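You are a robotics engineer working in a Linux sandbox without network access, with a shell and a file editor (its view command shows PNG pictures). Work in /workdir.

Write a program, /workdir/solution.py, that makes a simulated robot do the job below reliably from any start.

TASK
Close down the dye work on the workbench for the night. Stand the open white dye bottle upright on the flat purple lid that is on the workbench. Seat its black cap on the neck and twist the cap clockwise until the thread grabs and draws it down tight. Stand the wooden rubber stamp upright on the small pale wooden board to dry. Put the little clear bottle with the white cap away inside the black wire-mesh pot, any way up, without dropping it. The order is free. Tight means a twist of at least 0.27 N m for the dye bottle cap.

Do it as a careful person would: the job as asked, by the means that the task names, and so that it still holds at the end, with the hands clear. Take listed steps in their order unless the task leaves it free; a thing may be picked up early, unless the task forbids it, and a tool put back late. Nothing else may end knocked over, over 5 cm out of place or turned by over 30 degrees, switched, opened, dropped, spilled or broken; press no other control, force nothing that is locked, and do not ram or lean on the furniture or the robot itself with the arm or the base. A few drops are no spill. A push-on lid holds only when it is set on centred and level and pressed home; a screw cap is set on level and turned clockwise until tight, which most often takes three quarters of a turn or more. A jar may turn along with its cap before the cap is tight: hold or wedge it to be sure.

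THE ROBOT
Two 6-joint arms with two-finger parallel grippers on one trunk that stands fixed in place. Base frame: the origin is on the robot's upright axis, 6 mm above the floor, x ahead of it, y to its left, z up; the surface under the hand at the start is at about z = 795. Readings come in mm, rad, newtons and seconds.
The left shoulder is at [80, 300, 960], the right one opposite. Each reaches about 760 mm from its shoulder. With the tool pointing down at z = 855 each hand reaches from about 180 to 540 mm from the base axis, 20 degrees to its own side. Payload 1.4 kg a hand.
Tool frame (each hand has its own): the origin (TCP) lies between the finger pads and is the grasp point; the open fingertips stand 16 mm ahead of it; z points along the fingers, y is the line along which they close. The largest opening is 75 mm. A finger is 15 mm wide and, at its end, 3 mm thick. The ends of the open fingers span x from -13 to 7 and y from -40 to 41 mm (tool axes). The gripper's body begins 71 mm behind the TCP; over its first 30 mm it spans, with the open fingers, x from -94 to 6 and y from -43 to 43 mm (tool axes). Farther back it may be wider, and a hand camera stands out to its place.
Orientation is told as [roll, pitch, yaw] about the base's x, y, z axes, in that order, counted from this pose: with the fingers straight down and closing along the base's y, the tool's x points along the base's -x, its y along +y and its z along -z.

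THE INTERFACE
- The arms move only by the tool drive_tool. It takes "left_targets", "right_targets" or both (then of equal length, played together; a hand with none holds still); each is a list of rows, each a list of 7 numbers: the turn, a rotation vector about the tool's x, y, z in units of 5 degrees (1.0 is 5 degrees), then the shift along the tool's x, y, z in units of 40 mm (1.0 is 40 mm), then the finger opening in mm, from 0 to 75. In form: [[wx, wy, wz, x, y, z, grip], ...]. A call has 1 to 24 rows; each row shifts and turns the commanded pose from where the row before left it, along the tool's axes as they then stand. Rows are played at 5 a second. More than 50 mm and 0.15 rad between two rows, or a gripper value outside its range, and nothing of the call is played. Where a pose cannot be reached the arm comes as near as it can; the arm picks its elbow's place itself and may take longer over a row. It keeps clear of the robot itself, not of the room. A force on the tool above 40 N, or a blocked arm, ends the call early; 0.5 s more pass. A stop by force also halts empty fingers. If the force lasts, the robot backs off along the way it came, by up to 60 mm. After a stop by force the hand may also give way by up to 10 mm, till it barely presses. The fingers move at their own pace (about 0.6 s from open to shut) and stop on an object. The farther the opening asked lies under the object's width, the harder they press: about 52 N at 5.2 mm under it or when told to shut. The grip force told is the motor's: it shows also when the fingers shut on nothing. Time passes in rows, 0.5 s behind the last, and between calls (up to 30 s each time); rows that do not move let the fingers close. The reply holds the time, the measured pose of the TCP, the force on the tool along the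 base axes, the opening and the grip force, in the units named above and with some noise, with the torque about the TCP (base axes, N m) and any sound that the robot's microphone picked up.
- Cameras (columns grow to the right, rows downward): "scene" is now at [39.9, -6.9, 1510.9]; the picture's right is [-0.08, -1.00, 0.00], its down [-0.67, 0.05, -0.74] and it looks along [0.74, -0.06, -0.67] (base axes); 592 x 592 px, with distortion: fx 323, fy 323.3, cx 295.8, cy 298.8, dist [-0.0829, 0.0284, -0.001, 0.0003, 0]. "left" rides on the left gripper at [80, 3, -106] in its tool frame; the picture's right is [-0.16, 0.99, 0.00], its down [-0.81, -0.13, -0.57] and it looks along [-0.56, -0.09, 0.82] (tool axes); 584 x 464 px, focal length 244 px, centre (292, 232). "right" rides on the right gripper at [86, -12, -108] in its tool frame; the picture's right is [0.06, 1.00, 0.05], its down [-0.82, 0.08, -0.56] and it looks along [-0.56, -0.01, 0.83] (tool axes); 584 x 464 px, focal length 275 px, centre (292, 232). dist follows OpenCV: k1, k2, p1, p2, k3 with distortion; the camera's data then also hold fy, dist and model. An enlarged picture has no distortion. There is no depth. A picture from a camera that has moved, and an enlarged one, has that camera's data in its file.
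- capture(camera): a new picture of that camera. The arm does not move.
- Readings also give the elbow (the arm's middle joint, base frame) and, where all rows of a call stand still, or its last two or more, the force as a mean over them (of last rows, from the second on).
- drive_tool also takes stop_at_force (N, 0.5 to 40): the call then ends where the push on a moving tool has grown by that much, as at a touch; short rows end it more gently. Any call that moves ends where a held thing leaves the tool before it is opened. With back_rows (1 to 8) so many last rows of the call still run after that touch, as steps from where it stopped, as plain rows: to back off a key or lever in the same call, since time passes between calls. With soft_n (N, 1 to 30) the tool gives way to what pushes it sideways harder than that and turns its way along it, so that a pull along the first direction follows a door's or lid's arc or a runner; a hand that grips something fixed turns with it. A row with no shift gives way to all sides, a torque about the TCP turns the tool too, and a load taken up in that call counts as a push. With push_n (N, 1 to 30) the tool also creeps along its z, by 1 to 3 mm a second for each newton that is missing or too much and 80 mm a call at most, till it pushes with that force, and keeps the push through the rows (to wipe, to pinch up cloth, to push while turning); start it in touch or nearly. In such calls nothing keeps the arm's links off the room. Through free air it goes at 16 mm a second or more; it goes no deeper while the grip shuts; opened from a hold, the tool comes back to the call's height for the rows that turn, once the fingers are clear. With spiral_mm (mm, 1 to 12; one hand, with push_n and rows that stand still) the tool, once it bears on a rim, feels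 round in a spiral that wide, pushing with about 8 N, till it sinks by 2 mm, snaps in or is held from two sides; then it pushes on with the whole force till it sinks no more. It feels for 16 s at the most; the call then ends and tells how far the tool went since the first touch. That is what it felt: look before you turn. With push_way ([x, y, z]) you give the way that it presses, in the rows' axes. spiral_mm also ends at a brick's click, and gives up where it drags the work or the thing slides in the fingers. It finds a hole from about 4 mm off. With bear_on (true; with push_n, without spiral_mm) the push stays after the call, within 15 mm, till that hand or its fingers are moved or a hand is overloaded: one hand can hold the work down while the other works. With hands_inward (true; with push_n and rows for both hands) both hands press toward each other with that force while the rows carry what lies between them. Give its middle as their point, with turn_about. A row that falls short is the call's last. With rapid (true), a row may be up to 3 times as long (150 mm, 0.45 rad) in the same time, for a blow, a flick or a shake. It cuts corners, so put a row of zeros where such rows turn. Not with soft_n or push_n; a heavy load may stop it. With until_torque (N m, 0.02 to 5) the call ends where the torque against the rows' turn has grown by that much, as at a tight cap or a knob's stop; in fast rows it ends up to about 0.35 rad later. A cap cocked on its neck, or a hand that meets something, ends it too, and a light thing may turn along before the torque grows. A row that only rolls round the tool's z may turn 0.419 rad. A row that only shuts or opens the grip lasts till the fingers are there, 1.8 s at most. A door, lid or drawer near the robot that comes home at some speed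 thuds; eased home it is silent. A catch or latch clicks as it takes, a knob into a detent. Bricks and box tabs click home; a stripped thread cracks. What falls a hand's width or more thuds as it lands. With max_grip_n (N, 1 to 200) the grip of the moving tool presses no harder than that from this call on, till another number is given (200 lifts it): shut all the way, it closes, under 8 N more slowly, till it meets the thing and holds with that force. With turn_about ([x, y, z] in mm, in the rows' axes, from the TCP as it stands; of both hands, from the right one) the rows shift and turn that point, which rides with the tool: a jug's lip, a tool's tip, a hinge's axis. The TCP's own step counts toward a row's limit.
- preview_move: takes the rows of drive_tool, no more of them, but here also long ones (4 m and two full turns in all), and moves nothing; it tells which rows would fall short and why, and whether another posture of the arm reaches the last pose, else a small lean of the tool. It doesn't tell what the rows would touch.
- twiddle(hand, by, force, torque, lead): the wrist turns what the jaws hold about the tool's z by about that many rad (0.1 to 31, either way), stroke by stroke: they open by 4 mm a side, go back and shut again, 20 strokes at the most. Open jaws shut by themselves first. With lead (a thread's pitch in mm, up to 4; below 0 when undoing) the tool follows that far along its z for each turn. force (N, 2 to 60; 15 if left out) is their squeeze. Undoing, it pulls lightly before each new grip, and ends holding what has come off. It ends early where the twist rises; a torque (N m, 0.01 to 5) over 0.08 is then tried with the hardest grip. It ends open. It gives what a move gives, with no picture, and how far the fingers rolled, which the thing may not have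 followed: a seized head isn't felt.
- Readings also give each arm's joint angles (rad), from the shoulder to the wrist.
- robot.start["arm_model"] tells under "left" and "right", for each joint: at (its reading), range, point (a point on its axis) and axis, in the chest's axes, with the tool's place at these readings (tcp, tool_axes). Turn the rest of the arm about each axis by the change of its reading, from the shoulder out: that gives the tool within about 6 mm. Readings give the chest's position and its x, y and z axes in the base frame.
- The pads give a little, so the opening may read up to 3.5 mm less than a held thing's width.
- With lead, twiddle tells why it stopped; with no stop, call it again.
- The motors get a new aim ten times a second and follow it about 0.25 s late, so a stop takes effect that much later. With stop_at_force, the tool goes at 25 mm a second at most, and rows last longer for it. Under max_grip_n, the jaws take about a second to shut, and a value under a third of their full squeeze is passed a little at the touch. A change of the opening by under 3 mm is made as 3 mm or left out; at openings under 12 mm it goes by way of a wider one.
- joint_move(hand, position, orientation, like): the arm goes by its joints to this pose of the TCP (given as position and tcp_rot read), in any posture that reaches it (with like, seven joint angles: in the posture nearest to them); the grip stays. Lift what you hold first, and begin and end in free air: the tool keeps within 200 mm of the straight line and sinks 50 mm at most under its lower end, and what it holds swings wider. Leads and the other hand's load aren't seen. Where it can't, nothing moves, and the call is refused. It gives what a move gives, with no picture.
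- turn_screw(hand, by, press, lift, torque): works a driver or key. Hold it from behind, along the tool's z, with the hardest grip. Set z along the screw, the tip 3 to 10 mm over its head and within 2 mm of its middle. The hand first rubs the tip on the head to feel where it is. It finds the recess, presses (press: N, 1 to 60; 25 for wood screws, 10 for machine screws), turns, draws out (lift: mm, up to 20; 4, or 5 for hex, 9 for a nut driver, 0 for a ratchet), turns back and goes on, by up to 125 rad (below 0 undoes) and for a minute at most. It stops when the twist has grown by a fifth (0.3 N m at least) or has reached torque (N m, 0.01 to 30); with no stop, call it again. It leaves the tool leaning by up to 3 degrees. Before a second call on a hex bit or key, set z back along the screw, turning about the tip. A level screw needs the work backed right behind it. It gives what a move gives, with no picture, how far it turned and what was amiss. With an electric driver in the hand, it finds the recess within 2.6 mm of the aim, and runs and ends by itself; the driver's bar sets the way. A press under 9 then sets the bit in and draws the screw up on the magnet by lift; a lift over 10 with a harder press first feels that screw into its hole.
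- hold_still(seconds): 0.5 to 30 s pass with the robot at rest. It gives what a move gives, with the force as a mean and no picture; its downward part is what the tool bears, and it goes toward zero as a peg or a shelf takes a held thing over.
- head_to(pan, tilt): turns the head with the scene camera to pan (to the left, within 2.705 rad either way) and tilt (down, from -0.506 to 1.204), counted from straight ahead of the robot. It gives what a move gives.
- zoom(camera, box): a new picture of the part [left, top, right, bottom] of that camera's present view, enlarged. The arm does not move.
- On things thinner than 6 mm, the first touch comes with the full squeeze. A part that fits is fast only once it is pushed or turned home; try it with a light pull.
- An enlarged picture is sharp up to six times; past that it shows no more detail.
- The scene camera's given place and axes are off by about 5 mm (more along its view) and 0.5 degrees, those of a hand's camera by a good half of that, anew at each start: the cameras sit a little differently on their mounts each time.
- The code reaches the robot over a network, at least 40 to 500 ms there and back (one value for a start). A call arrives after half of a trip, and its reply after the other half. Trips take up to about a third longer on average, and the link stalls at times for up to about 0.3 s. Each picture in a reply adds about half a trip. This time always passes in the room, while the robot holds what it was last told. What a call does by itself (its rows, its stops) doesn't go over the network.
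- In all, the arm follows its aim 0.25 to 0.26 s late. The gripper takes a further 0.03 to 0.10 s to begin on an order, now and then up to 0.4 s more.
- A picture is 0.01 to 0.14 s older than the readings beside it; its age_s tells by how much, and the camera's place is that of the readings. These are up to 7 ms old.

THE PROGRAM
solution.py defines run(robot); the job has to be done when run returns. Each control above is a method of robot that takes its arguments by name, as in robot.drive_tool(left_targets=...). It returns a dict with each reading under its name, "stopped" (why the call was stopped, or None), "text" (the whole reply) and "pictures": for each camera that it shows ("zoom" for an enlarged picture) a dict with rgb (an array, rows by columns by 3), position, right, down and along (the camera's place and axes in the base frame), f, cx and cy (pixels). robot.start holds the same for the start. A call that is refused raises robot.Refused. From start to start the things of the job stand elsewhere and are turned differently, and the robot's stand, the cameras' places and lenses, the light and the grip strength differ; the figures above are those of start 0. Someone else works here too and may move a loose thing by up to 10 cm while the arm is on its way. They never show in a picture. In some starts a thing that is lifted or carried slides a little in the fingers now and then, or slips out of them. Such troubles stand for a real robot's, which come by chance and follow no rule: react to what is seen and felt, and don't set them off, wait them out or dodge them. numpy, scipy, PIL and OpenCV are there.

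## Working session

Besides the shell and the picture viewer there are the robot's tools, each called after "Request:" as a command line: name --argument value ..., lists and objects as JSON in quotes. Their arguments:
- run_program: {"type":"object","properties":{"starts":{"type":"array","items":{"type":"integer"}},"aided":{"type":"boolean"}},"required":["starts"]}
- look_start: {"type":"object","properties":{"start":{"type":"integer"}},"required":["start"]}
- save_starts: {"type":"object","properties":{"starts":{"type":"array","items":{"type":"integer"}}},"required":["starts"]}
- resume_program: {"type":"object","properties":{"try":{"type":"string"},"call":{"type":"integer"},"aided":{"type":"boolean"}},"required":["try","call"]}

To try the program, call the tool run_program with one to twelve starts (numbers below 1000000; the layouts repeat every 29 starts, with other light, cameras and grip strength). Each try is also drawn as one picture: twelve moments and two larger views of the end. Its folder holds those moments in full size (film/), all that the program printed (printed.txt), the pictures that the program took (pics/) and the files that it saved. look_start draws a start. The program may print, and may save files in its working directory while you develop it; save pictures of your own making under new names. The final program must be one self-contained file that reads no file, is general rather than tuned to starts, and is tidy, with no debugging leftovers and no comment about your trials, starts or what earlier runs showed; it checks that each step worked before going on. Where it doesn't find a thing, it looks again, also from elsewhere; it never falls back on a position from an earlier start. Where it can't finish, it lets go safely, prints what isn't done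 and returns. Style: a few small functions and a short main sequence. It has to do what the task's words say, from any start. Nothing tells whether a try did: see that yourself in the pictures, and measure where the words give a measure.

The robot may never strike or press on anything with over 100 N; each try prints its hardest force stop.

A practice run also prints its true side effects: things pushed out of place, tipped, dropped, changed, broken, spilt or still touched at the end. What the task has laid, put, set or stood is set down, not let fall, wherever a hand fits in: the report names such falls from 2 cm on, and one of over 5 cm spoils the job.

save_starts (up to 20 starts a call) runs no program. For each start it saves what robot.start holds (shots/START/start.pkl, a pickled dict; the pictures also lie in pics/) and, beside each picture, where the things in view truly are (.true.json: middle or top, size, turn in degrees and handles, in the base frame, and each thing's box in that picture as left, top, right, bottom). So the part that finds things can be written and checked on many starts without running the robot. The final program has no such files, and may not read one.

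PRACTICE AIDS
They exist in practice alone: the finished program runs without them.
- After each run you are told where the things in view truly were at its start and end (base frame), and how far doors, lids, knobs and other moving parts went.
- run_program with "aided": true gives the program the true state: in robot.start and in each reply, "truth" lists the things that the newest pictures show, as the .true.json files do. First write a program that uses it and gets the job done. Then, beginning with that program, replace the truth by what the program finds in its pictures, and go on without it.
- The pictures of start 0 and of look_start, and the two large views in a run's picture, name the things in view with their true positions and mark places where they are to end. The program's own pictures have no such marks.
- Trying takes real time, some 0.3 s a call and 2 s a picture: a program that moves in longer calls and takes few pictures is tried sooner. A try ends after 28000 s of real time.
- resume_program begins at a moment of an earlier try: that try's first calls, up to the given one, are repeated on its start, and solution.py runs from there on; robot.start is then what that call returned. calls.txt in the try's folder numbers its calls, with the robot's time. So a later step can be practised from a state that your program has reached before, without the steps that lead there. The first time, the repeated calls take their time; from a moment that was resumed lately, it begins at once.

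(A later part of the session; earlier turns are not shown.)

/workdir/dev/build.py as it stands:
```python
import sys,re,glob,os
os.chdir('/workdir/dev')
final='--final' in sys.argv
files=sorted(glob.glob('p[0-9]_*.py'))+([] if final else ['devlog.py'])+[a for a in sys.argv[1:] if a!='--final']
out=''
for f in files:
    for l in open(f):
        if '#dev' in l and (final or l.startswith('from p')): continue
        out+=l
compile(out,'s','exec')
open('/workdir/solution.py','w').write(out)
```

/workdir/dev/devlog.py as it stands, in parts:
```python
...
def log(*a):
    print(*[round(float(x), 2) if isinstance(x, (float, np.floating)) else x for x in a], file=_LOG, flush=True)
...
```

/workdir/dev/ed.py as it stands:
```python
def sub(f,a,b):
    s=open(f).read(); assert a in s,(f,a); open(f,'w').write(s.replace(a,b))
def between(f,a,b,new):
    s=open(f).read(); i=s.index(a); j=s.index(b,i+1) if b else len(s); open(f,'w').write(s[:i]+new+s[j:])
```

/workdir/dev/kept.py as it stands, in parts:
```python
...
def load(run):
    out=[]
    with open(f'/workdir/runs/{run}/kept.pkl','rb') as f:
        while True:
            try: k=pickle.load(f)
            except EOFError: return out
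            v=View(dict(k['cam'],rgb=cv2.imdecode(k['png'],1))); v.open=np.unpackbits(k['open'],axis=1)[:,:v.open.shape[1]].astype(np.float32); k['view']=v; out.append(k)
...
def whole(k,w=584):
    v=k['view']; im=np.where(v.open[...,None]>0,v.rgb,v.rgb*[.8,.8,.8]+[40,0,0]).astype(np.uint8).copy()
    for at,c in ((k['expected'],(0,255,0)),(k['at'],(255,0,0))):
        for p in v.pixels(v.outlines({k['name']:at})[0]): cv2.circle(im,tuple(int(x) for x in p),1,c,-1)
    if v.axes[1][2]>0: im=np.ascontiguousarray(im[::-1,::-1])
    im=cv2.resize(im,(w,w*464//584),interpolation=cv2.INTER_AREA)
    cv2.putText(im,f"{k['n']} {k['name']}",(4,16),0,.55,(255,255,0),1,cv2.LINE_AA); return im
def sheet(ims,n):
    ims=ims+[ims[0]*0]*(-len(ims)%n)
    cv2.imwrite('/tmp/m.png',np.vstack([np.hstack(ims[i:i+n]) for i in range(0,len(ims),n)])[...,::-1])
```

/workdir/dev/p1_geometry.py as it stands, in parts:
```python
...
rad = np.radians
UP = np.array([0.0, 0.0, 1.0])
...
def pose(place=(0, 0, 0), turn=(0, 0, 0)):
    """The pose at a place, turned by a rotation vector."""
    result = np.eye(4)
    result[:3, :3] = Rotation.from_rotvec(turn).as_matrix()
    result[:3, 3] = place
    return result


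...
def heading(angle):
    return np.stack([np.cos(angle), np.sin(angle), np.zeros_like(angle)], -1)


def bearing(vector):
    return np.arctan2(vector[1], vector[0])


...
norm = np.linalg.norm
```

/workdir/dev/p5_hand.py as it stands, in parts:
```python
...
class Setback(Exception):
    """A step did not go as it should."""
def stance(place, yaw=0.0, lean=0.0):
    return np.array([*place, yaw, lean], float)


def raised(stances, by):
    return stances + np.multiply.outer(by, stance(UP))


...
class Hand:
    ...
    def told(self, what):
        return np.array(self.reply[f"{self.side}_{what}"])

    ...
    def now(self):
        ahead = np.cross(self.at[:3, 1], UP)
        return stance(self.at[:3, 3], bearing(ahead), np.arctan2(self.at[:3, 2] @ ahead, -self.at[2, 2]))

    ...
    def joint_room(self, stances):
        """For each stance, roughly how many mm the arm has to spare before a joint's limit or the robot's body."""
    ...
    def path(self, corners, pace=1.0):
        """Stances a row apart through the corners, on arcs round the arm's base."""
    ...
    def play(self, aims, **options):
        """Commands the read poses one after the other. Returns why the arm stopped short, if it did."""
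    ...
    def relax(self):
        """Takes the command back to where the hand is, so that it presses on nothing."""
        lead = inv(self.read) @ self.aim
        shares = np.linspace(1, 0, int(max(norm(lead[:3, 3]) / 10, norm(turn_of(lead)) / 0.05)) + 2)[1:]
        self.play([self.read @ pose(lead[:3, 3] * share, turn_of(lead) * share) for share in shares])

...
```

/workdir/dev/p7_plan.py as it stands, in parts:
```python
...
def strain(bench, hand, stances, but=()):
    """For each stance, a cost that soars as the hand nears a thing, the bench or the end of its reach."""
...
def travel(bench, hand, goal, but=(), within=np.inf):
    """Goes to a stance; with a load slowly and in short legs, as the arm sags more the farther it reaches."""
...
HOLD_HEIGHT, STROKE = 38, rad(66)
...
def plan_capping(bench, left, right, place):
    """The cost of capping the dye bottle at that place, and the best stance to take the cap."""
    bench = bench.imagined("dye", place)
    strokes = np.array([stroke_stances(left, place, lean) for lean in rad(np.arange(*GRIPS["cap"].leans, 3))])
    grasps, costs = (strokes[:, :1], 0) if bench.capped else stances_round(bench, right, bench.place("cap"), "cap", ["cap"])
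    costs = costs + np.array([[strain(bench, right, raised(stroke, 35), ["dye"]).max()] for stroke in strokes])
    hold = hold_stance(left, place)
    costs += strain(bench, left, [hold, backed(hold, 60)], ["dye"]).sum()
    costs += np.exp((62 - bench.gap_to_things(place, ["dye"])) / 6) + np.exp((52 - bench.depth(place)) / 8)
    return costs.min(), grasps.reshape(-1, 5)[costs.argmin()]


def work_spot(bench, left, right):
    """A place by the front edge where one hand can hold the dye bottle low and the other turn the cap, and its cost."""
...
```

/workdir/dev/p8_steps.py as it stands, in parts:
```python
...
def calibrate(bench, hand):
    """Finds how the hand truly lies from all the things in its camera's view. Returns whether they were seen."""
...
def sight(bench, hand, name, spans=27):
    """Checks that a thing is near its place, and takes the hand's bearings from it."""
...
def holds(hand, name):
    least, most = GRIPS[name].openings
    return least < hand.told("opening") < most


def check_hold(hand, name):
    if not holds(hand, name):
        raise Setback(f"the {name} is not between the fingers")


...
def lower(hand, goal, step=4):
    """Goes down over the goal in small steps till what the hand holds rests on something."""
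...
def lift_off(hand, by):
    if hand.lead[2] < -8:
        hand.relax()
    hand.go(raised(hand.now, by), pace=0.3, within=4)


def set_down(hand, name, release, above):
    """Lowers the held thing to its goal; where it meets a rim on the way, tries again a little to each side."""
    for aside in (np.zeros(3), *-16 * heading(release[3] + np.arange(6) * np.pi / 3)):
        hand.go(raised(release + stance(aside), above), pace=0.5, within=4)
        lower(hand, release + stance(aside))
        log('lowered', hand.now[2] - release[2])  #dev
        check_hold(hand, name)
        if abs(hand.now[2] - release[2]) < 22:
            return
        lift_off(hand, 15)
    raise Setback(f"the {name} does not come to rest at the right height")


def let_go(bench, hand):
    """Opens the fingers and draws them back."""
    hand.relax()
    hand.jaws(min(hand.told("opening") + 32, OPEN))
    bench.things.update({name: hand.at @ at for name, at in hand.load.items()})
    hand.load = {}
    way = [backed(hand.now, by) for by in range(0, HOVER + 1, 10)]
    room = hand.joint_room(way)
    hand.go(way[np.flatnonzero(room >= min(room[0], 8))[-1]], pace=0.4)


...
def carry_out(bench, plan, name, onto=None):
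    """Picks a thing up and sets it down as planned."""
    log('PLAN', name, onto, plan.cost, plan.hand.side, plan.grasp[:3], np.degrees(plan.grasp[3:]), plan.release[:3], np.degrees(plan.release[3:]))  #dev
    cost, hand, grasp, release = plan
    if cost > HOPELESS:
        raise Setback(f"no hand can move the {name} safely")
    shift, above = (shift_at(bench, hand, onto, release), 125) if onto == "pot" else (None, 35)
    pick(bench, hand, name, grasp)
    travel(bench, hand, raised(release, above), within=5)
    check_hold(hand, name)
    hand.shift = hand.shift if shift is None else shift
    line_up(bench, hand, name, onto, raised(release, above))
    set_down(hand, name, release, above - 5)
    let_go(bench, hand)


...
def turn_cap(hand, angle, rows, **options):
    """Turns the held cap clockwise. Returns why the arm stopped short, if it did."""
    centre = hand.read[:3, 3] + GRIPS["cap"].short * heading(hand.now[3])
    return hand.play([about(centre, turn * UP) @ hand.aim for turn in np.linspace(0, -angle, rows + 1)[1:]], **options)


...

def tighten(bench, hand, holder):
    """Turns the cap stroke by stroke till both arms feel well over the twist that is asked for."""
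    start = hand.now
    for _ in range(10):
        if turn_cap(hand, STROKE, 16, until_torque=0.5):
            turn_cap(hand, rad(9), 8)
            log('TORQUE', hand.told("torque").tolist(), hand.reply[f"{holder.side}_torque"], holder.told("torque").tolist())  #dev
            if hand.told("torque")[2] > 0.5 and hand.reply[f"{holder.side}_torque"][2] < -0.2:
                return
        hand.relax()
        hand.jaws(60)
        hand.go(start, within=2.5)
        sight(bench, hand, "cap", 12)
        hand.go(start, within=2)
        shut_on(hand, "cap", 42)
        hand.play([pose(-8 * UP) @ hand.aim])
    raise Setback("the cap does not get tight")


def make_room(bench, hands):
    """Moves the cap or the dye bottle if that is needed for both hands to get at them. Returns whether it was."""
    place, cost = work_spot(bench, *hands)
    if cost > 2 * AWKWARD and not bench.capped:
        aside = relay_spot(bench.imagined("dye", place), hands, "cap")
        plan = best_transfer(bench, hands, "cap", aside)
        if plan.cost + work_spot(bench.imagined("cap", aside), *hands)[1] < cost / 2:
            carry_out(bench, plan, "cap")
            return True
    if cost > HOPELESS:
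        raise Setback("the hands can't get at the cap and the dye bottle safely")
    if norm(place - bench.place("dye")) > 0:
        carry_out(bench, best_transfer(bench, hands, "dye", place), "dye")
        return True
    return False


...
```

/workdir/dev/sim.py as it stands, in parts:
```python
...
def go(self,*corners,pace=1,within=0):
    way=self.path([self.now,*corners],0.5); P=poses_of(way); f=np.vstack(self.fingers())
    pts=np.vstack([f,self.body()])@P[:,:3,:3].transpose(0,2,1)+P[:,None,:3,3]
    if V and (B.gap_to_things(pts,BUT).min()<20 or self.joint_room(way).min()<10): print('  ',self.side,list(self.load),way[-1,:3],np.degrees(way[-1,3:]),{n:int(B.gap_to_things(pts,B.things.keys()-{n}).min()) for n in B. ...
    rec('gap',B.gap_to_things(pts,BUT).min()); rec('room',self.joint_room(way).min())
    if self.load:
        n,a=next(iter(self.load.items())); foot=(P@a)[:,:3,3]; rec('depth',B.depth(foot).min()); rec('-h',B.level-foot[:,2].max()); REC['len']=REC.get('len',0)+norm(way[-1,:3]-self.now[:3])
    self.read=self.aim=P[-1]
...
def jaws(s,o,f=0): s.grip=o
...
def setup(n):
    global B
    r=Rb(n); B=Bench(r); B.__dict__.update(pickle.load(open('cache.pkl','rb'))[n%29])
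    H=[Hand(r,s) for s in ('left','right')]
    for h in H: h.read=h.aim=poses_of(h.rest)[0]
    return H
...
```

```bash
cd /workdir/dev && ./lg 037_start283 "OFFSET|cal |sight|PLAN|SETBACK" 170; ./lg 037_start225 "OFFSET|cal |PLAN|SETBACK|spots" 170
```

```text
cal left 0.59 [1.6 3.7 -3.1] [10.8 13.1 -11.2]
cal right 0.13 [0. 0. 0.] [0. 0. 0.]
cal right 0.08 [0. 0. 0.] [0. 0. 0.]
PLAN stamp board 0.68 right [390.1 -348.9 869.8] [-26.4 47. ] [489.9 -390.3 878.8] [18.1 47. ]
sight stamp 0.74 [-0.4 -7.3 -15.7] shift [0.4 7.3 15.7]
sight stamp 0.69 [4. 1.6 0.7] shift [-3.6 5.8 15. ]
sight board 0.42 [-5.9 27.3 2.8] shift [2.3 -21.5 12.2]
sight board 0.47 [-5.1 12.6 3.1] shift [3.9 -20.5 11.9]
PLAN dye None 0.42 right [251.7 -660.4 892.8] [-62. 50.] [555.9 -181.5 892.8] [7.4 50. ]
sight dye 0.71 [11. -8. -0.7] shift [-12.5 -1.3 15.7]
sight dye 0.75 [2.6 -1.1 2.8] shift [-15.1 -0.2 12.9]
PLAN cap 6.3 [175.2 -554.6 826.3] [-35.3 38. ]
sight cap 0.88 [18.2 11.8 3.4] shift [-19.7 -12. 9.4]
sight cap 0.82 [-4.1 -0.9 -1.3] shift [-15.5 -11. 10.7]
sight cap 0.78 [0.1 -2.3 1.4] shift [-15.7 -8.8 9.4]
sight dye 0.68 [-42.1 0.2 11.3] shift [26.4 -9. -1.9]
sight dye 0.68 [-3.7 4.1 12. ] shift [14.5 9. -23.3]
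sight dye 0.62 [-7. 6. 7.] shift [21.5 3. -30.2]
OFFSET 0.59 0.63 [-11.4 19.9 24.3] true False yaw 63.97 corr [8.8 -15.7 -10.3]
OFFSET 0.43 0.59 [-3.9 -9.1 7.1] true False yaw 64.11 corr [4.9 5.2 0.3]
OFFSET 0.57 0.44 [0.4 8.5 -0.1] true False yaw 64.19 corr [-2.4 -3. 2.8]
OFFSET 0.49 0.53 [-4. -4.8 8.5] true False yaw 64.09 corr [1.9 3.3 -2.5]
OFFSET 0.58 0.59 [0.5 3.8 5.1] true False yaw 64.14 corr [-0.1 -1.5 0.3]
OFFSET 0.64 0.59 [-2.1 -5.4 0.6] true False yaw 64.33 corr [1.4 5. -0.9]
sight dye 0.71 [-5.6 0.7 0.5] shift [17.4 -2.9 7.8]
OFFSET 0.64 0.6 [1.3 0.5 23.9] true False yaw 64.44 corr [2.7 -2.4 0.5]
OFFSET 0.58 0.38 [-1.3 -4.5 9.4] true False yaw 64.4 corr [1.1 5.2 -2.4]
OFFSET 0.49 0.43 [3.5 -3.8 1.3] true False yaw 64.58 corr [-3.1 -2.1 1.3]
OFFSET 0.39 0.42 [-1.4 1.4 4.2] true False yaw 64.72 corr [1.8 0.9 -0.8]
OFFSET 0.48 0.38 [2.1 3.5 0.8] true False yaw 64.97 corr [-1.3 -2.6 0.6]
OFFSET 0.66 0.44 [-1.8 12.2 -4.4] true False yaw 65.24 corr [1.1 -7.5 3.5]
sight dye 0.72 [-1.6 8.2 -2.6] shift [16.6 -2.5 7.7]
OFFSET 0.64 0.64 [-2.6 -6.6 23.6] true False yaw 65.35 corr [2.9 -2. 0.2]
OFFSET 0.67 0.37 [0.2 -3.3 7.1] true False yaw 65.09 corr [-1.9 2.5 -0.5]
OFFSET 0.68 0.51 [0.3 1.6 -1.2] true False yaw 65.7 corr [0.9 -1.4 -0.2]
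OFFSET 0.67 0.68 [-0.3 0.6 -9.2] true False yaw 65.67 corr [-2.3 -0.8 1.4]
sight cap 0.74 [-1. -6.2 -0.1] shift [17.9 5.5 7. ]
sight cap 0.75 [-0.1 -0.6 -1. ] shift [18. 6. 8.]
sight cap 0.76 [0. -0.4 -0.8] shift [18. 6.5 8.8]
sight cap 0.77 [-0.5 -0.6 -0.4] shift [18.5 7. 9.2]
PLAN dye lid 0.55 right [557.2 -185.6 892.8] [7. 50.] [367. -526.3 912.8] [-36.4 50. ]
sight dye 0.71 [12.5 -0.8 -6.6] shift [6. 7.8 15.8]
sight dye 0.59 [2.4 0.7 3. ] shift [3.7 7.1 12.9]
PLAN clear pot 0.01 right [554.3 -287.2 952.8] [1.5 53. ] [83.4 -772. 956.8] [-87.2 53. ]
sight pot 0.57 [27.7 15. 6.9] shift [-24.3 -7.7 6. ]
sight clear 0.54 [-25.3 -3.1 -12.4] shift [1. -4.6 18.3]
sight clear 0.59 [-0.8 -4.7 1.5] shift [1.7 0.1 16.8]
cal left 0.55 [2.2 4.1 -3.8] [-3. 6. -12.6]
cal right 0.51 [-1.2 -3.8 -5.5] [-8.3 -11.2 4.7]
PLAN stamp board 0.7 right [379.3 -347.8 866.9] [-26.5 47. ] [477.5 -388.2 875.9] [18. 47.]
spots 7.74 [578.2 -189.4 804.9] 21372950420490.66 201.06
PLAN dye None 0.64 right [244.4 -663. 889.9] [-63.1 50. ] [578.2 -189.4 889.9] [-12. 50.]
spots 7.37 [578.2 -189.4 804.9] 23.76 31.56
PLAN cap 23.76 [165.3 -558.7 823.4] [-19.3 53. ]
OFFSET 0.84 0.62 [-19.5 3.4 28.1] true False yaw 66.79 corr [17. -6.7 -8.1]
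OFFSET 0.92 0.72 [4.7 0.8 4.3] true False yaw 67.04 corr [-1.8 0.1 3.2]
OFFSET 0.6 0.25 [12.4 17. -14.3] true False yaw 66.85 corr [5.8 -15.1 7.8]
OFFSET 0.84 0.72 [1.9 0.3 9. ] true False yaw 66.81 corr [1.2 -3.1 0.3]
OFFSET 0.84 0.68 [-1.6 -0. 6.2] true False yaw 66.43 corr [1.4 0.4 -0.7]
OFFSET 0.59 0.27 [-15.9 10.1 3.8] true False yaw 66.61 corr [13.1 -6.4 -7.4]
OFFSET 0.74 0.71 [0.9 2.4 8.2] true False yaw 66.86 corr [1.2 -2.8 0.2]
OFFSET 0.85 0.71 [-1.6 2.1 6.5] true False yaw 66.71 corr [0.8 -1.3 -0.2]
OFFSET 0.8 0.16 [10.4 19. -16. ] true False yaw 66.66 corr [-6.7 -11.1 16.4]
SETBACK the cap does not go onto the neck
cal left 0.6 [1.6 4.2 -3.2] [-3.3 8.3 -15.2]
cal right 0.64 [-1.1 -4.1 -5.3] [-5. -1.7 3.8]
spots 6.89 [578.2 -189.4 804.9] 16.3 32.54
PLAN cap 16.3 [173.9 -564.1 823.4] [-24.2 50. ]
OFFSET 0.6 0.6 [-11.8 3.7 20.6] true False yaw 66.61 corr [15.5 -5.8 -0.6]
OFFSET 0.7 0.69 [-3.5 -1.2 4.4] true False yaw 66.39 corr [-0.9 2.4 1.8]
OFFSET 0.64 0.24 [-8.9 -0.5 -16.7] true False yaw 66.66 corr [9.4 2. 5.4]
OFFSET 0.66 0.67 [4.5 2.2 8.6] true False yaw 66.85 corr [1.1 -3. 0.2]
OFFSET 0.64 0.67 [-0.9 1.3 8. ] true False yaw 66.49 corr [1.9 -1.2 -1.3]
OFFSET 0.62 0.24 [-17.8 -19.3 -15.6] true False yaw 65.73 corr [13.3 16.8 6.2]
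OFFSET 0.88 0.67 [4.9 1.3 9.3] true False yaw 65.53 corr [1. -3. 0.2]
OFFSET 0.88 0.69 [-2.3 1.1 7.5] true False yaw 65.42 corr [1.8 -1.3 -1.2]
OFFSET 0.6 0.25 [-20.7 -5.9 -15.7] true False yaw 64.94 corr [20.8 5.6 5.7]
SETBACK the cap does not go onto the neck
cal left 0.56 [1.7 4.4 -3.3] [-2.6 8.1 -13.6]
cal right 0.65 [-1.1 -4.2 -5.3] [-5.1 -1.2 3.3]
PLAN clear pot 0.02 right [542.6 -284.7 949.9] [1.8 53. ] [76. -779.4 953.9] [-88.1 53. ]
spots 5.8 [515.9 -239.6 804.9] 35.25 32.86
PLAN cap 35.25 [187.3 -570.6 823.4] [-95.2 53. ]
OFFSET 0.87 0.66 [-7.8 6.7 19. ] true False yaw 66.15 corr [9.8 -7.4 -4. ]
OFFSET 0.85 0.73 [0.8 -1.1 5.4] true False yaw 66.16 corr [-0.5 0. 1.4]
OFFSET 0.73 0.69 [-0.5 -0.4 -8.4] true False yaw 66.15 corr [1.2 1.7 -0.6]
SETBACK the cap is not between the fingers
cal left 0.52 [2.6 3.5 -3.1] [3.9 7.6 -20.1]
cal right 0.37 [-1.1 -4.2 -5.3] [0. 0. 0.]
cal right 0.21 [-1.1 -4.2 -5.3] [0. 0. 0.]
spots 5.33 [578.2 -189.4 804.9] 11.89 32.58
PLAN cap 11.89 [589.9 -170.2 954.9] [66.7 53. ]
OFFSET 0.88 0.69 [-0.5 -0.6 -8.3] true False yaw 66.5 corr [1.5 0.6 -2.5]
PLAN dye lid 0.0 right [594.5 -165.3 889.9] [14.1 56. ] [356.9 -526.2 909.9] [-37.3 56. ]
PLAN dye lid 0.0 right [353.3 -547. 909.9] [-40.1 56. ] [356.9 -526.2 909.9] [-37.3 56. ]
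```

```bash
cd /workdir/dev && ls ../runs/037_start283/pics | head -20; ./lg 037_start283 "." 200 | head -50; ./lg 037_start225 "." 200 | grep -v "^ #\|miss" | tail -50
```

```text
000_left.json
000_left.png
000_right.json
000_right.png
000_scene.json
000_scene.png
005_zoom.json
005_zoom.png
006_zoom.json
006_zoom.png
007_zoom.json
007_zoom.png
011_left.json
011_left.png
016_right.json
016_right.png
019_right.json
019_right.png
025_right.json
025_right.png
 #2 t5.7 l n19 [234.6 94.9 965.1] [-0.3 -71.8 -49.1] F [3. 0. 1.3] T [0.05 0 0.01] g 75.0 0.0 
 #3 t10.1 r n19 [232.5 -91.9 966.3] [2.4 -72. 47.7] F [1.8 1.2 1.8] T [0.03 0.11 0.03] g 75.0 0.0 
 #4 zoom scene
 #5 zoom scene
 #6 zoom scene
level 807.76 [217.4 -398.7 807.8] [62.5 -78.1 0. ]
 find lid 0.77
 find board 0.79
 find pot 0.71
 find stamp 0.6
 find dye 0.72
 find clear 0.57
 find cap 0.88
survey False lid[367. -526.3 0. ] board[489.9 -390.3 0. ] pot[83.4 -772. 0. ] stamp[390.1 -348.9 0. ] dye[251.6 -660.4 0. ] clear[554.3 -287.2 0. ] cap[178.4 -556.9 0. ]
CHECKPOINT stamp1 6
travel left 2.6 [349. -45. 1048.]
 #7 t25.1 l n12 [347.7 -44. 1050.8] [-0.5 -35.7 -92.2] F [-7.6 6.3 -6.7] T [-0.07 0.01 0.02] g 75.0 0.0 
 miss [1.7 -0.6 -3. ] [-0.4 0.7 0.1] lead [-0.1 -0.9 -3.7]
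 #8 capture left
cal left 0.59 [1.6 3.7 -3.1] [10.8 13.1 -11.2]
travel left 2.6 [234. 93. 965.]
 #9 t29.3 l n13 [225.7 79.2 974.8] [14. -74.5 -62.9] F [1.2 -0.7 2. ] T [0.13 -0.02 0.01] g 75.0 0.1 
 miss [-2.9 1. 1.2] [0. -0.7 -0.2] lead [-0.9 -1. -0.6]
 #10 t30.2 l n0 [233.2 94. 961.9] [0.8 -71.7 -51.1] F [-1.8 -0.8 -3.2] T [0.02 -0.09 0.04] g 75.0 0.1 {'hand': 'left' 'position': [233.65265461536563 93.26800035787596 964.8] 'orientation': [0 -1.2566
travel right 4.4 [323. -500. 1048.]
 #11 t34.9 r n19 [321.2 -498.8 1044.2] [-0.6 -35.1 -36.7] F [-1.5 2.7 -3.4] T [-0.01 0 -0.08] g 75.0 0.0 
 miss [1.4 -1.1 3.6] [-0.2 0.1 0.5] lead [-0.4 -1.8 2.5]
 #12 capture right
cal right 0.13 [0. 0. 0.] [0. 0. 0.]
travel right 0.6 [362. -530. 1098.]
 #13 t37.4 r n5 [359.7 -529.4 1099.4] [-0.6 -35.1 -36.6] F [-2.5 2.7 -3.2] T [-0.03 0 0.01] g 75.0 0.0 
 miss [2.7 -0.8 -1.6] [-0.2 0.1 0.6] lead [2. -2.4 0.8]
 #14 capture right
cal right 0.08 [0. 0. 0.] [0. 0. 0.]
travel right 4.8 [234. -93. 965.]
 #15 t43.2 r n21 [235. -93.1 969.8] [0.5 -71.7 49.8] F [2.8 -0.9 2.4] T [-0.07 0.03 0.07] g 75.0 0.0 
 miss [-1.3 0. -5. ] [0.3 -0.3 -0.1] lead [0.7 0.5 -2.8]
 #16 t44.1 r n0 [233.9 -93.3 965.9] [0. -71.7 50.2] F [1.9 -1.2 1.9] T [-0.06 0.07 0.02] g 75.0 0.1 {'hand': 'right' 'position': [233.65265461536563 -93.06800035787592 964.8] 'orientation': [0 -1.2566
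PLAN stamp board 0.68 right [390.1 -348.9 869.8] [-26.4 47. ] [489.9 -390.3 878.8] [18.1 47. ]
travel right 4.56 [331. -320. 931.]
 #17 t48.6 r n17 [330. -318.3 928.7] [-0.8 -47.3 -25.7] F [-2.6 -0.2 -2.8] T [0.01 -0.03 -0.02] g 63.0 0.0 
 miss [1.2 -1.3 2.4] [-0.3 0.3 0.5] lead [0.9 -0.8 1.4]
 #18 capture right
sight stamp 0.74 [-0.4 -7.3 -15.7] shift [0.4 7.3 15.7]
 #19 t50.9 r n6 [362. -341.9 888.6] [0.6 -47.4 -27.4] F [1.3 2.1 2. ] T [-0.02 0.06 -0.08] g 63.0 0.3 
 miss [-1.8 0.3 -3.9] [-0.1 0.4 -0.6] lead [-1.2 -0.7 -2.4]
 #20 t52.2 r n3 [359.5 -341.6 884.4] [0.5 -46.9 -26.9] F [0.1 2. 2.2] T [-0.01 0 -0.03] g 63.0 0.0 
 miss [0.7 0. 0.3] [0.2 -0.1 -0.3] lead [-0.6 -0.7 -2.1]
 #21 capture right
sight stamp 0.69 [4. 1.6 0.7] shift [-3.6 5.8 15. ]
lowered 0.51
travel right 5.63 [300. -481. 1005.] [234. -93. 1005.] [234. -93. 965.]
 find lid 0.71
 refind lid 0.71 [356.5 -525.6 805.8]
 refind lid 0.71 [356.5 -525.6 805.8]
 find board 0.4
 refind board 0.67 [474.9 -386.4 808.7]
 refind board 0.67 [474.9 -386.4 808.7]
 find pot 0.62
 refind pot 0.63 [75.2 -771.7 811.9]
 refind pot 0.63 [75.2 -771.7 811.9]
 find stamp 0.62
 refind stamp 0.62 [480.5 -388.4 813.9]
 refind stamp 0.62 [480.5 -388.4 813.9]
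 find dye 0.6
 refind dye 0.6 [348.5 -540.3 833.3]
 refind dye 0.13 [357.2 -532.5 826. ]
 find clear 0.51
 refind clear 0.5 [81.9 -784.3 811.3]
 refind clear 0.5 [81.9 -784.3 811.3]
survey True lid[356.9 -526.2 0. ] board[477.5 -388.1 0. ] pot[75.9 -779.5 0. ] stamp[480.5 -388.4 9. ] dye[353.3 -547. 20. ] clear[82.3 -787.1 4. ]
CHECKPOINT dye2 696
PLAN dye lid 0.0 right [353.3 -547. 909.9] [-40.1 56. ] [356.9 -526.2 909.9] [-37.3 56. ]
travel right 5.21 [235. -85. 975.] [290. -493. 975.] [296. -499. 960.]
sight dye 0.69 [7.6 18.4 0.2] shift [-6.4 -10.8 7.7]
sight dye 0.61 [-0.2 1.8 0.3] shift [-6.2 -12.6 7.4]
travel right 1.61 [357. -526. 945.]
displ dye 0.77 0.51 [-0.2 2.4 0. ]
displ lid 0.67 0.73 [0.3 0.2 0. ]
lowered 2.92
travel right 5.69 [298. -482. 1005.] [234. -93. 1005.] [234. -93. 965.]
 find lid 0.45
 refind lid 0.75 [356.8 -526. 805. ]
 refind lid 0.75 [356.8 -526. 805. ]
 find board 0.35
 refind board 0.68 [475. -386.4 808.7]
 refind board 0.68 [475. -386.4 808.7]
 find pot 0.62
 refind pot 0.62 [75.2 -771.7 811.9]
 refind pot 0.62 [75.2 -771.7 811.9]
 find stamp 0.61
 refind stamp 0.6 [481. -388.7 813.2]
 refind stamp 0.6 [481. -388.7 813.2]
 find dye 0.62
 refind dye 0.62 [355.9 -522.9 831.1]
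 refind dye 0.62 [355.8 -522.9 831.2]
 find clear 0.5
 refind clear 0.5 [82. -784.4 811.3]
 refind clear 0.5 [82. -784.4 811.3]
survey True lid[356.9 -526.1 0. ] board[477.6 -388.2 0. ] pot[75.9 -779.5 0. ] stamp[480.5 -388.4 9. ] dye[359.5 -527.7 20. ] clear[82.3 -787.1 4. ]
```

```bash
cd /workdir/dev && python3 -c "
import cv2,numpy as np
a=[cv2.imread(f'../runs/037_start283/pics/{n}.png') for n in ('011_left','016_right','019_right')]
cv2.imwrite('/tmp/m.png',np.hstack([x[::-1,::-1] for x in a]))
"; ./lg 037_start225 "." 200 | grep -v "^ #\|miss\|find" | tail -22 | head -12
```

```text
CHECKPOINT dye1 655
PLAN dye lid 0.0 right [594.5 -165.3 889.9] [14.1 56. ] [356.9 -526.2 909.9] [-37.3 56. ]
travel right 3.22 [522. -184. 940.]
sight dye 0.65 [1.8 5.6 -1.9] shift [-0. 10.4 7.5]
sight dye 0.65 [-1.5 2.6 -0.3] shift [1.5 7.8 7.9]
travel right 31.04 [590. -235. 933.] [496. -550. 945.] [357. -526. 945.]
displ dye 0.75 0.24 [-16.8 -2.2 0. ]
displ lid 0.67 0.79 [0.3 0.1 0. ]
lowered 0.51
travel right 5.63 [300. -481. 1005.] [234. -93. 1005.] [234. -93. 965.]
survey True lid[356.9 -526.2 0. ] board[477.5 -388.1 0. ] pot[75.9 -779.5 0. ] stamp[480.5 -388.4 9. ] dye[353.3 -547. 20. ] clear[82.3 -787.1 4. ]
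CHECKPOINT dye2 696
```

View /tmp/m.png

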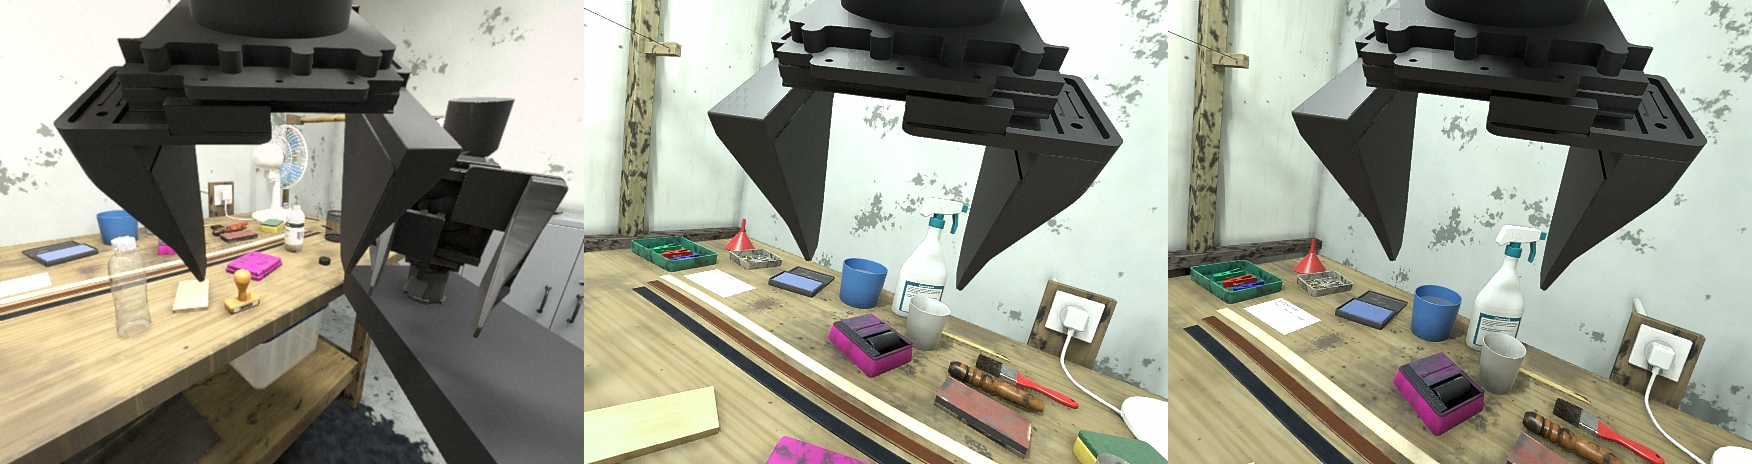

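```bash
cd /workdir/dev && cat > t42.py <<'E'
from sim import *
have={int(os.path.basename(d))%29:int(os.path.basename(d)) for d in glob.glob('/workdir/shots/*')}
import sim
H=sim.setup(have[22]); h=H[1]; B=sim.B
for height in (200,240,290):
    print(height)
    for lean in (0,10,20,28,35):
        print(lean,h.joint_room([stance(h.base*[1,1,0]+r*heading(-.6)+(B.level+height)*UP,-.6,rad(lean)) for r in range(170,451,40)]))
for n in range(29):
    H=sim.setup(have[n]); B=sim.B
    print(n,[ (int(norm((m:=np.mean([a[:3,3] for a in B.things.values()],0)-h.base)[:2])),int(np.degrees(bearing(m)))) for h in H], end='; ')
E
python3 t42.py; grep -h "^cal" ../runs/03[3457]*/log.txt | awk '{print $2,$3}' | sort | tr '\n' ' '
```

```text
200
0 [ -5.  22.  21.  16.   4. -17. -77. -69.]
10 [-22.  17.  53.  53.  48.  37.  16. -44.]
20 [-37.   2.  42.  82.  91.  86.  64.  32.]
28 [-46.  -7.  33.  73. 113. 123.  94.  64.]
35 [-51. -12.  27.  67. 107. 147. 122.  92.]
240
0 [-14. -10. -12. -19. -34. -72. -89. -81.]
10 [-22.  17.  21.  20.  13.  -2. -41. -56.]
20 [-37.   2.  42.  59.  58.  52.  38.   5.]
28 [-46.  -7.  33.  73.  94.  92.  67.  38.]
35 [-51. -12.  27.  67. 107. 120.  94.  66.]
290
0 [ -54.  -53.  -57.  -70. -123. -113. -103.  -94.]
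10 [-29. -23. -21. -26. -39. -90. -79. -70.]
20 [-37.   2.  15.  17.  13.   1. -36. -44.]
28 [-46.  -7.  33.  50.  52.  48.  30.  -0.]
35 [-51. -12.  27.  67.  84.  80.  56.  30.]
0 [(668, -32), (610, 22)]; 1 [(617, -23), (666, 31)]; 2 [(655, -29), (635, 26)]; 3 [(678, -27), (664, 25)]; 4 [(635, -20), (705, 32)]; 5 [(667, -31), (619, 23)]; 6 [(701, -37), (586, 17)]; 7 [(645, -21), (702, 31)]; 8 [(687, -22), (720, 28)]; 9 [(639, -26), (655, 28)]; 10 [(703, -35), (599, 18)]; 11 [(685, -37), (574, 18)]; 12 [(604, -24), (652, 32)]; 13 [(838, -58), (451, -14)]; 14 [(868, -57), (482, -16)]; 15 [(640, -18), (726, 33)]; 16 [(698, -34), (607, 19)]; 17 [(669, -27), (659, 26)]; 18 [(629, -27), (639, 29)]; 19 [(930, -67), (443, -35)]; 20 [(650, -31), (609, 24)]; 21 [(625, -33), (578, 25)]; 22 [(848, -71), (338, -37)]; 23 [(690, -37), (573, 18)]; 24 [(697, -31), (636, 21)]; 25 [(682, -38), (566, 18)]; 26 [(667, -32), (616, 23)]; 27 [(710, -32), (638, 20)]; 28 [(674, -34), (595, 21)]; left 0.26 left 0.35 left 0.47 left 0.49 left 0.5 left 0.5 left 0.51 left 0.51 left 0.51 left 0.52 left 0.52 left 0.53 left 0.53 left 0.54 left 0.54 left 0.54 left 0.55 left 0.55 left 0.56 left 0.56 left 0.56 left 0.57 left 0.57 left 0.59 left 0.59 left 0.59 left 0.6 left 0.6 left 0.6 left 0.6 left 0.6 left 0.61 left 0.61 left 0.61 left 0.61 left 0.61 left 0.61 left 0.62 left 0.62 left 0.62 left 0.62 left 0.62 left 0.62 left 0.62 left 0.62 left 0.63 left 0.63 left 0.63 left 0.63 left 0.63 left 0.63 left 0.63 left 0.64 left 0.64 left 0.65 left 0.65 left 0.65 left 0.66 left 0.66 left 0.66 left 0.66 left 0.68 left 0.68 left 0.69 left 0.71 left 0.73 left 0.73 right 0.04 right 0.05 right 0.05 right 0.06 right 0.08 right 0.13 right 0.15 right 0.18 right 0.21 right 0.27 right 0.27 right 0.28 right 0.28 right 0.29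 right 0.37 right 0.39 right 0.41 right 0.41 right 0.41 right 0.42 right 0.42 right 0.42 right 0.42 right 0.42 right 0.43 right 0.46 right 0.46 right 0.48 right 0.49 right 0.49 right 0.51 right 0.51 right 0.56 right 0.56 right 0.56 right 0.56 right 0.59 right 0.6 right 0.6 right 0.6 right 0.61 right 0.62 right 0.62 right 0.62 right 0.62 right 0.62 right 0.63 right 0.63 right 0.63 right 0.64 right 0.64 right 0.64 right 0.65 right 0.65 right 0.66 right 0.67 right 0.67 right 0.67 right 0.68 right 0.68 right 0.68 right 0.69 right 0.69 right 0.71 right 0.71 right 0.71 right 0.71 right 0.72 right 0.72 
```

```bash
cd /workdir/dev && cat > /tmp/e.py <<'E'
from ed import *
f='p8_steps.py'
between(f,"    middle = max(norm(middle[:2]), 700)","        if calibrate(bench, hand):",'''    far, swing = norm(middle[:2]), np.clip(bearing(middle), *sorted([hand.rest[3], -2 * hand.rest[3]]))
    lean = rad(np.clip(far / 17, 20, 35))
    for distance, reach, height in ((370, 450, 240), (320, 400, 285)):
        place = np.clip(far - distance, 270, reach) * heading(swing)
        above = (bench.level + height - hand.base[2]) * UP
        with suppress(Setback):
            travel(bench, hand, stance(hand.base + place + above, bearing(middle - place), lean))
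''')
E
python3 /tmp/e.py 2>&1 || PYTHONPATH=. python3 /tmp/e.py; sed -n 26,46p p8_steps.py
python3 - <<'E'
from kept import *
K=load('037_start225')
sel=[k for k in K if k['view'].eye[2]>1300 and k['name'] in('dye','lid')][-4:]
sheet([whole(k,500) for k in sel],2)
E
```

```text
Traceback (most recent call last):
  File "/tmp/e.py", line 1, in <module>
    from ed import *
ModuleNotFoundError: No module named 'ed'

def overview(bench, hand):
    """Looks over the bench with a hand's camera, to calibrate the hand and to find any thing the head missed."""
    if not bench.things:
        raise Setback("none of the things is to be seen")
    middle = np.mean([at[:3, 3] for at in bench.things.values()], 0) - hand.base
    far, swing = norm(middle[:2]), np.clip(bearing(middle), *sorted([hand.rest[3], -2 * hand.rest[3]]))
    lean = rad(np.clip(far / 17, 20, 35))
    for distance, reach, height in ((370, 450, 240), (320, 400, 285)):
        place = np.clip(far - distance, 270, reach) * heading(swing)
        above = (bench.level + height - hand.base[2]) * UP
        with suppress(Setback):
            travel(bench, hand, stance(hand.base + place + above, bearing(middle - place), lean))
        if calibrate(bench, hand):
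            for name in bench.missing():
                view = hand.view()
                bench.find(view, colours(view), name, doubt=1.22)
            if not bench.missing():
                return
```

View /tmp/m.png

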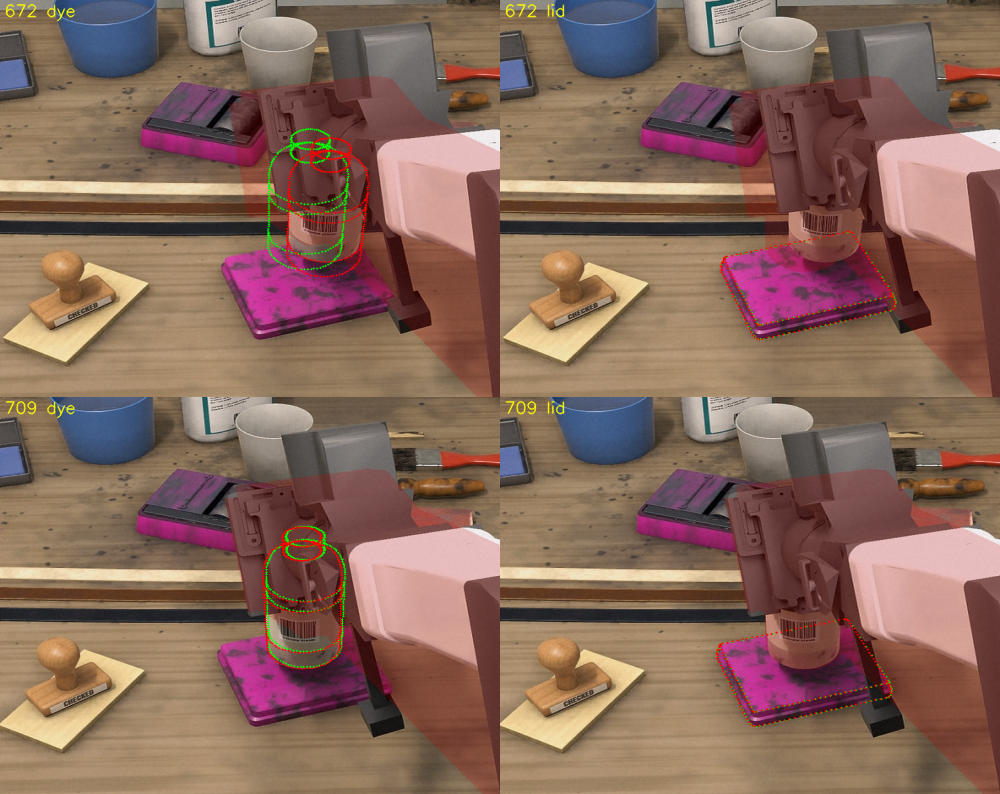

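```bash
cd /workdir/dev && ./lg 037_start225 "." 190 | grep -n "OFFSET 0.73 0.69" ; ./lg 037_start225 "." 190 | awk '/OFFSET 0.73 0.69/{p=1} p{print} /SETBACK the cap is not/{exit}' | tail -42
```

```text
1179:OFFSET 0.73 0.69 [-0.5 -0.4 -8.4] true False yaw 66.15 corr [1.2 1.7 -0.6]
OFFSET 0.73 0.69 [-0.5 -0.4 -8.4] true False yaw 66.15 corr [1.2 1.7 -0.6]
 #538 t964.6 r n16 [582.7 -178.9 949.4] [8.6 -49.2 -10.2] F [-1.7 -2. -0.1] T [-0.1 -0.1 0.12] g 31.7 26.8 {'until_torque': 0.5} 
 #539 t965.6 r n1 [582.9 -179.1 949.7] [8.5 -49.3 -10.1] F [-1. -1.9 -2.4] T [0 -0.04 0.02] g 31.7 26.6 
 #540 t967.4 r n4 [582.7 -178.9 948.6] [8.6 -49.4 -10.1] F [2.9 0. 0.7] T [0 0.01 0.02] g 59.8 0.0 {'max_grip_n': 200} 
 #541 t970.9 r n13 [579.6 -184.1 958.3] [5. -48.8 58.1] F [-9.4 0.9 -2. ] T [-0.07 -0.05 -0.08] g 59.8 0.0 
 miss [4.3 -2.1 -3. ] [-0.2 -0.4 0. ] lead [4.3 -2. -2.2]
 #542 t972.3 r n3 [585.4 -186.1 955.4] [5.1 -48.9 58.3] F [-7.4 1.1 -1.9] T [-0.05 -0.03 -0.04] g 59.8 0.1 
 miss [-1.5 -0.1 -0.1] [0.1 -0.3 0.1] lead [2.8 -2.1 -2.4]
 #543 zoom right
sight cap 0.81 [-1.1 -3.7 -0.2] shift [-1.5 13.1 3. ]
 #544 t974.4 r n3 [583.7 -190.5 949.6] [6.1 -48.7 57.3] F [3.6 -1.2 0.6] T [-0.06 0.03 -0.05] g 59.8 0.1 
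 miss [-0.9 0.7 5.4] [0.2 -0.4 -0.6] lead [2. -1.3 3.1]
 #545 t976.0 r n3 [583.5 -190.4 948.6] [5.9 -48.9 57.7] F [6.1 -0.3 0.9] T [-0.05 0 -0.06] g 59.8 0.1 
 miss [-0.7 0.6 6.4] [0.4 -0.2 -0.3] lead [1.3 -0.7 9.5]
 #546 t977.5 r n3 [582.4 -189.9 954.9] [5.2 -49.3 58.3] F [4.5 -0.8 0.4] T [0 0.02 -0.04] g 59.8 0.1 
 miss [0.4 0.1 0.1] [0.1 0.2 0.2] lead [1.6 -0.6 9.7]
 #547 t980.5 r n4 [582.7 -192.2 960.4] [4.5 -49.7 58.6] F [1.5 -0.4 -0.1] T [-0.01 0.01 -0.01] g 0.5 0.7 {'max_grip_n': 42} 
SETBACK the cap is not between the fingers
```

```bash
cd /workdir/dev && cat > e.py <<'E'
from ed import *
f='p8_steps.py'
between(f,"def tighten(bench, hand, holder):","def make_room",'''def regrip(bench, hand, start):
    """Lets go of the cap and takes it again for the next stroke."""
    for _ in range(3):
        hand.relax()
        hand.jaws(60)
        hand.go(start, within=2.5)
        sight(bench, hand, "cap", 12)
        hand.go(start, within=2)
        hand.jaws(0, 42)
        if holds(hand, "cap") and hand.now[2] < start[2] + 4:
            break
    check_hold(hand, "cap")
    hand.play([pose(-8 * UP) @ hand.aim])


def tighten(bench, hand, holder):
    """Turns the cap stroke by stroke till both arms feel well over the twist that is asked for."""
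    start = hand.now
    for _ in range(10):
        if turn_cap(hand, STROKE, 16, until_torque=0.5):
            turn_cap(hand, rad(9), 8)
            log('TORQUE', hand.told("torque").tolist(), hand.reply[f"{holder.side}_torque"], holder.told("torque").tolist())  #dev
            if hand.told("torque")[2] > 0.5 and hand.reply[f"{holder.side}_torque"][2] < -0.2:
                return
        regrip(bench, hand, start)
    raise Setback("the cap does not get tight")


''')
between(f,"def set_down(hand, name, release, above):","def let_go",'''def set_down(hand, name, release, above, onto):
    """Lowers the held thing to its goal; where it meets the pot's rim on the way, tries again a little to each side."""
    sides = -16 * heading(release[3] + np.arange(6) * np.pi / 3) if onto == "pot" else []
    for aside in (np.zeros(3), *sides):
        hand.go(raised(release + stance(aside), above), pace=0.5, within=4)
        lower(hand, release + stance(aside))
        log('lowered', hand.now[2] - release[2])  #dev
        check_hold(hand, name)
        if abs(hand.now[2] - release[2]) < (22 if onto == "pot" else 16):
            return
        lift_off(hand, 15)
    raise Setback(f"the {name} does not come to rest at the right height")


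''')
sub(f,"set_down(hand, name, release, above - 5)","set_down(hand, name, release, above - 5, onto)")
sub('p7_plan.py','''np.array([[strain(bench, right, raised(stroke, 35), ["dye"]).max()] for stroke in strokes])''','''np.array([[strain(bench, right, [*stroke, *raised(stroke, 35)], ["dye"]).max()] for stroke in strokes])''')
E
python3 e.py && (time python3 sim.py stamp,cap,dye,clear 22 13 14 19 25 24)
```

```text
22 st g50 r35 d69 h44 | ca g33 r50 d39 h60 | ca g37 r12 d42 h168 | dy g34 r42 d42 h58 | cl g12 r50 d123 h129
13 st g36 r54 d44 h44 | ca g35 r54 d42 h62 | ca g33 r17 d42 h168 | dy g48 r54 d42 h58 | cl g22 r33 d89 h129
14 st g23 r12 d76 h179 | ca g34 r51 d42 h62 | ca g39 r19 d42 h168 | dy g54 r51 d42 h61 | cl g26 r51 d112 h129
19 st g46 r53 d140 h44 | ca g33 r53 d38 h68 | ca g37 r2 d42 h168 | dy g34 r53 d42 h55 | cl g34 r33 d35 h133
25 st g18 r6 d47 h45 | ca g30 r49 d42 h35 | ca g12 r23 d42 h183 | dy g109 r49 d42 h55 | cl g16 r17 d42 h129
24 st g39 r13 d124 h44 | ca g23 r19 d63 h63 | ca g43 r37 d42 h45 | ca g12 r20 d34 h178 | dy g108 r50 d42 h55 | cl g44 r32 d62 h46 | cl g20 r24 d-10 h129
real	0m46.103s
user	0m46.108s
sys	0m0.184s
```

```bash
cd /workdir/dev && cat > t43.py <<'E'
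from sim import *
import sim
have={int(os.path.basename(d))%29:int(os.path.basename(d)) for d in glob.glob('/workdir/shots/*')}
for n in range(29):
    H=sim.setup(have[n]); B=sim.B
    if 'board' in B.things: B.things['stamp']=pose(B.place('board')+9*UP)
    try:
        p,c=work_spot(B,*H); print(n,p[:2],round(c,1),'clear',(B.place('clear')-p)[:2], end=' | ')
    except Setback as e: print(n,e)
E
time python3 t43.py
```

```text
0 [ 481. -272.] 12.7 clear [243. 523.] | 1 [ 536. -202.] 18.6 clear [ 17. 547.] | 2 [ 540. -101.] 8.6 clear [143. 437.] | 3 [ 538. -100.] 8.1 clear [169. 446.] | 4 [ 537. -174.] 13.2 clear [147. 627.] | 5 [ 536. -102.] 9.9 clear [ 74. 373.] | 6 [ 493. -259.] 12.3 clear [202. 283.] | 7 [ 566. -211.] 11.4 clear [138. 542.] | 8 [ 573. -203.] 14.2 clear [162. 545.] | 9 [ 538. -109.] 25.6 clear [128. 419.] | 10 [552. -87.] 10.8 clear [172. 299.] | 11 [ 506. -260.] 32.9 clear [150. 450.] | 12 [ 526. -177.] 10.3 clear [109. 496.] | 13 [ 563. -200.] 6.7 clear [116. -10.] | 14 [ 513. -256.] 7.9 clear [108.  17.] | 15 [ 551. -214.] 13.6 clear [106. 636.] | 16 [551. -96.] 135.8 clear [195. 305.] | 17 [ 541. -109.] 61.3 clear [179. 389.] | 18 [ 523. -247.] 10.1 clear [167. 522.] | 19 [ 552. -291.] 36.0 clear [147. -28.] | 20 [ 462. -292.] 14.8 clear [230. 529.] | 21 [ 465. -297.] 11.9 clear [176. 555.] | 22 [ 449. -263.] 7.8 clear [103. -22.] | 23 [ 494. -263.] 56.1 clear [205. 463.] | 24 [ 536. -145.] 340.7 clear [160. 352.] | 25 [ 506. -222.] 34.1 clear [128. 345.] | 26 [ 506. -255.] 21.3 clear [210. 434.] | 27 [572. -78.] 9.0 clear [184. 320.] | 28 [ 516. -209.] 13.2 clear [ 80. 470.] | 
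real	0m25.379s
user	0m25.015s
sys	0m0.520s
```

```bash
cd /workdir/dev && python3 build.py job.py
```

```text
(no output)
```

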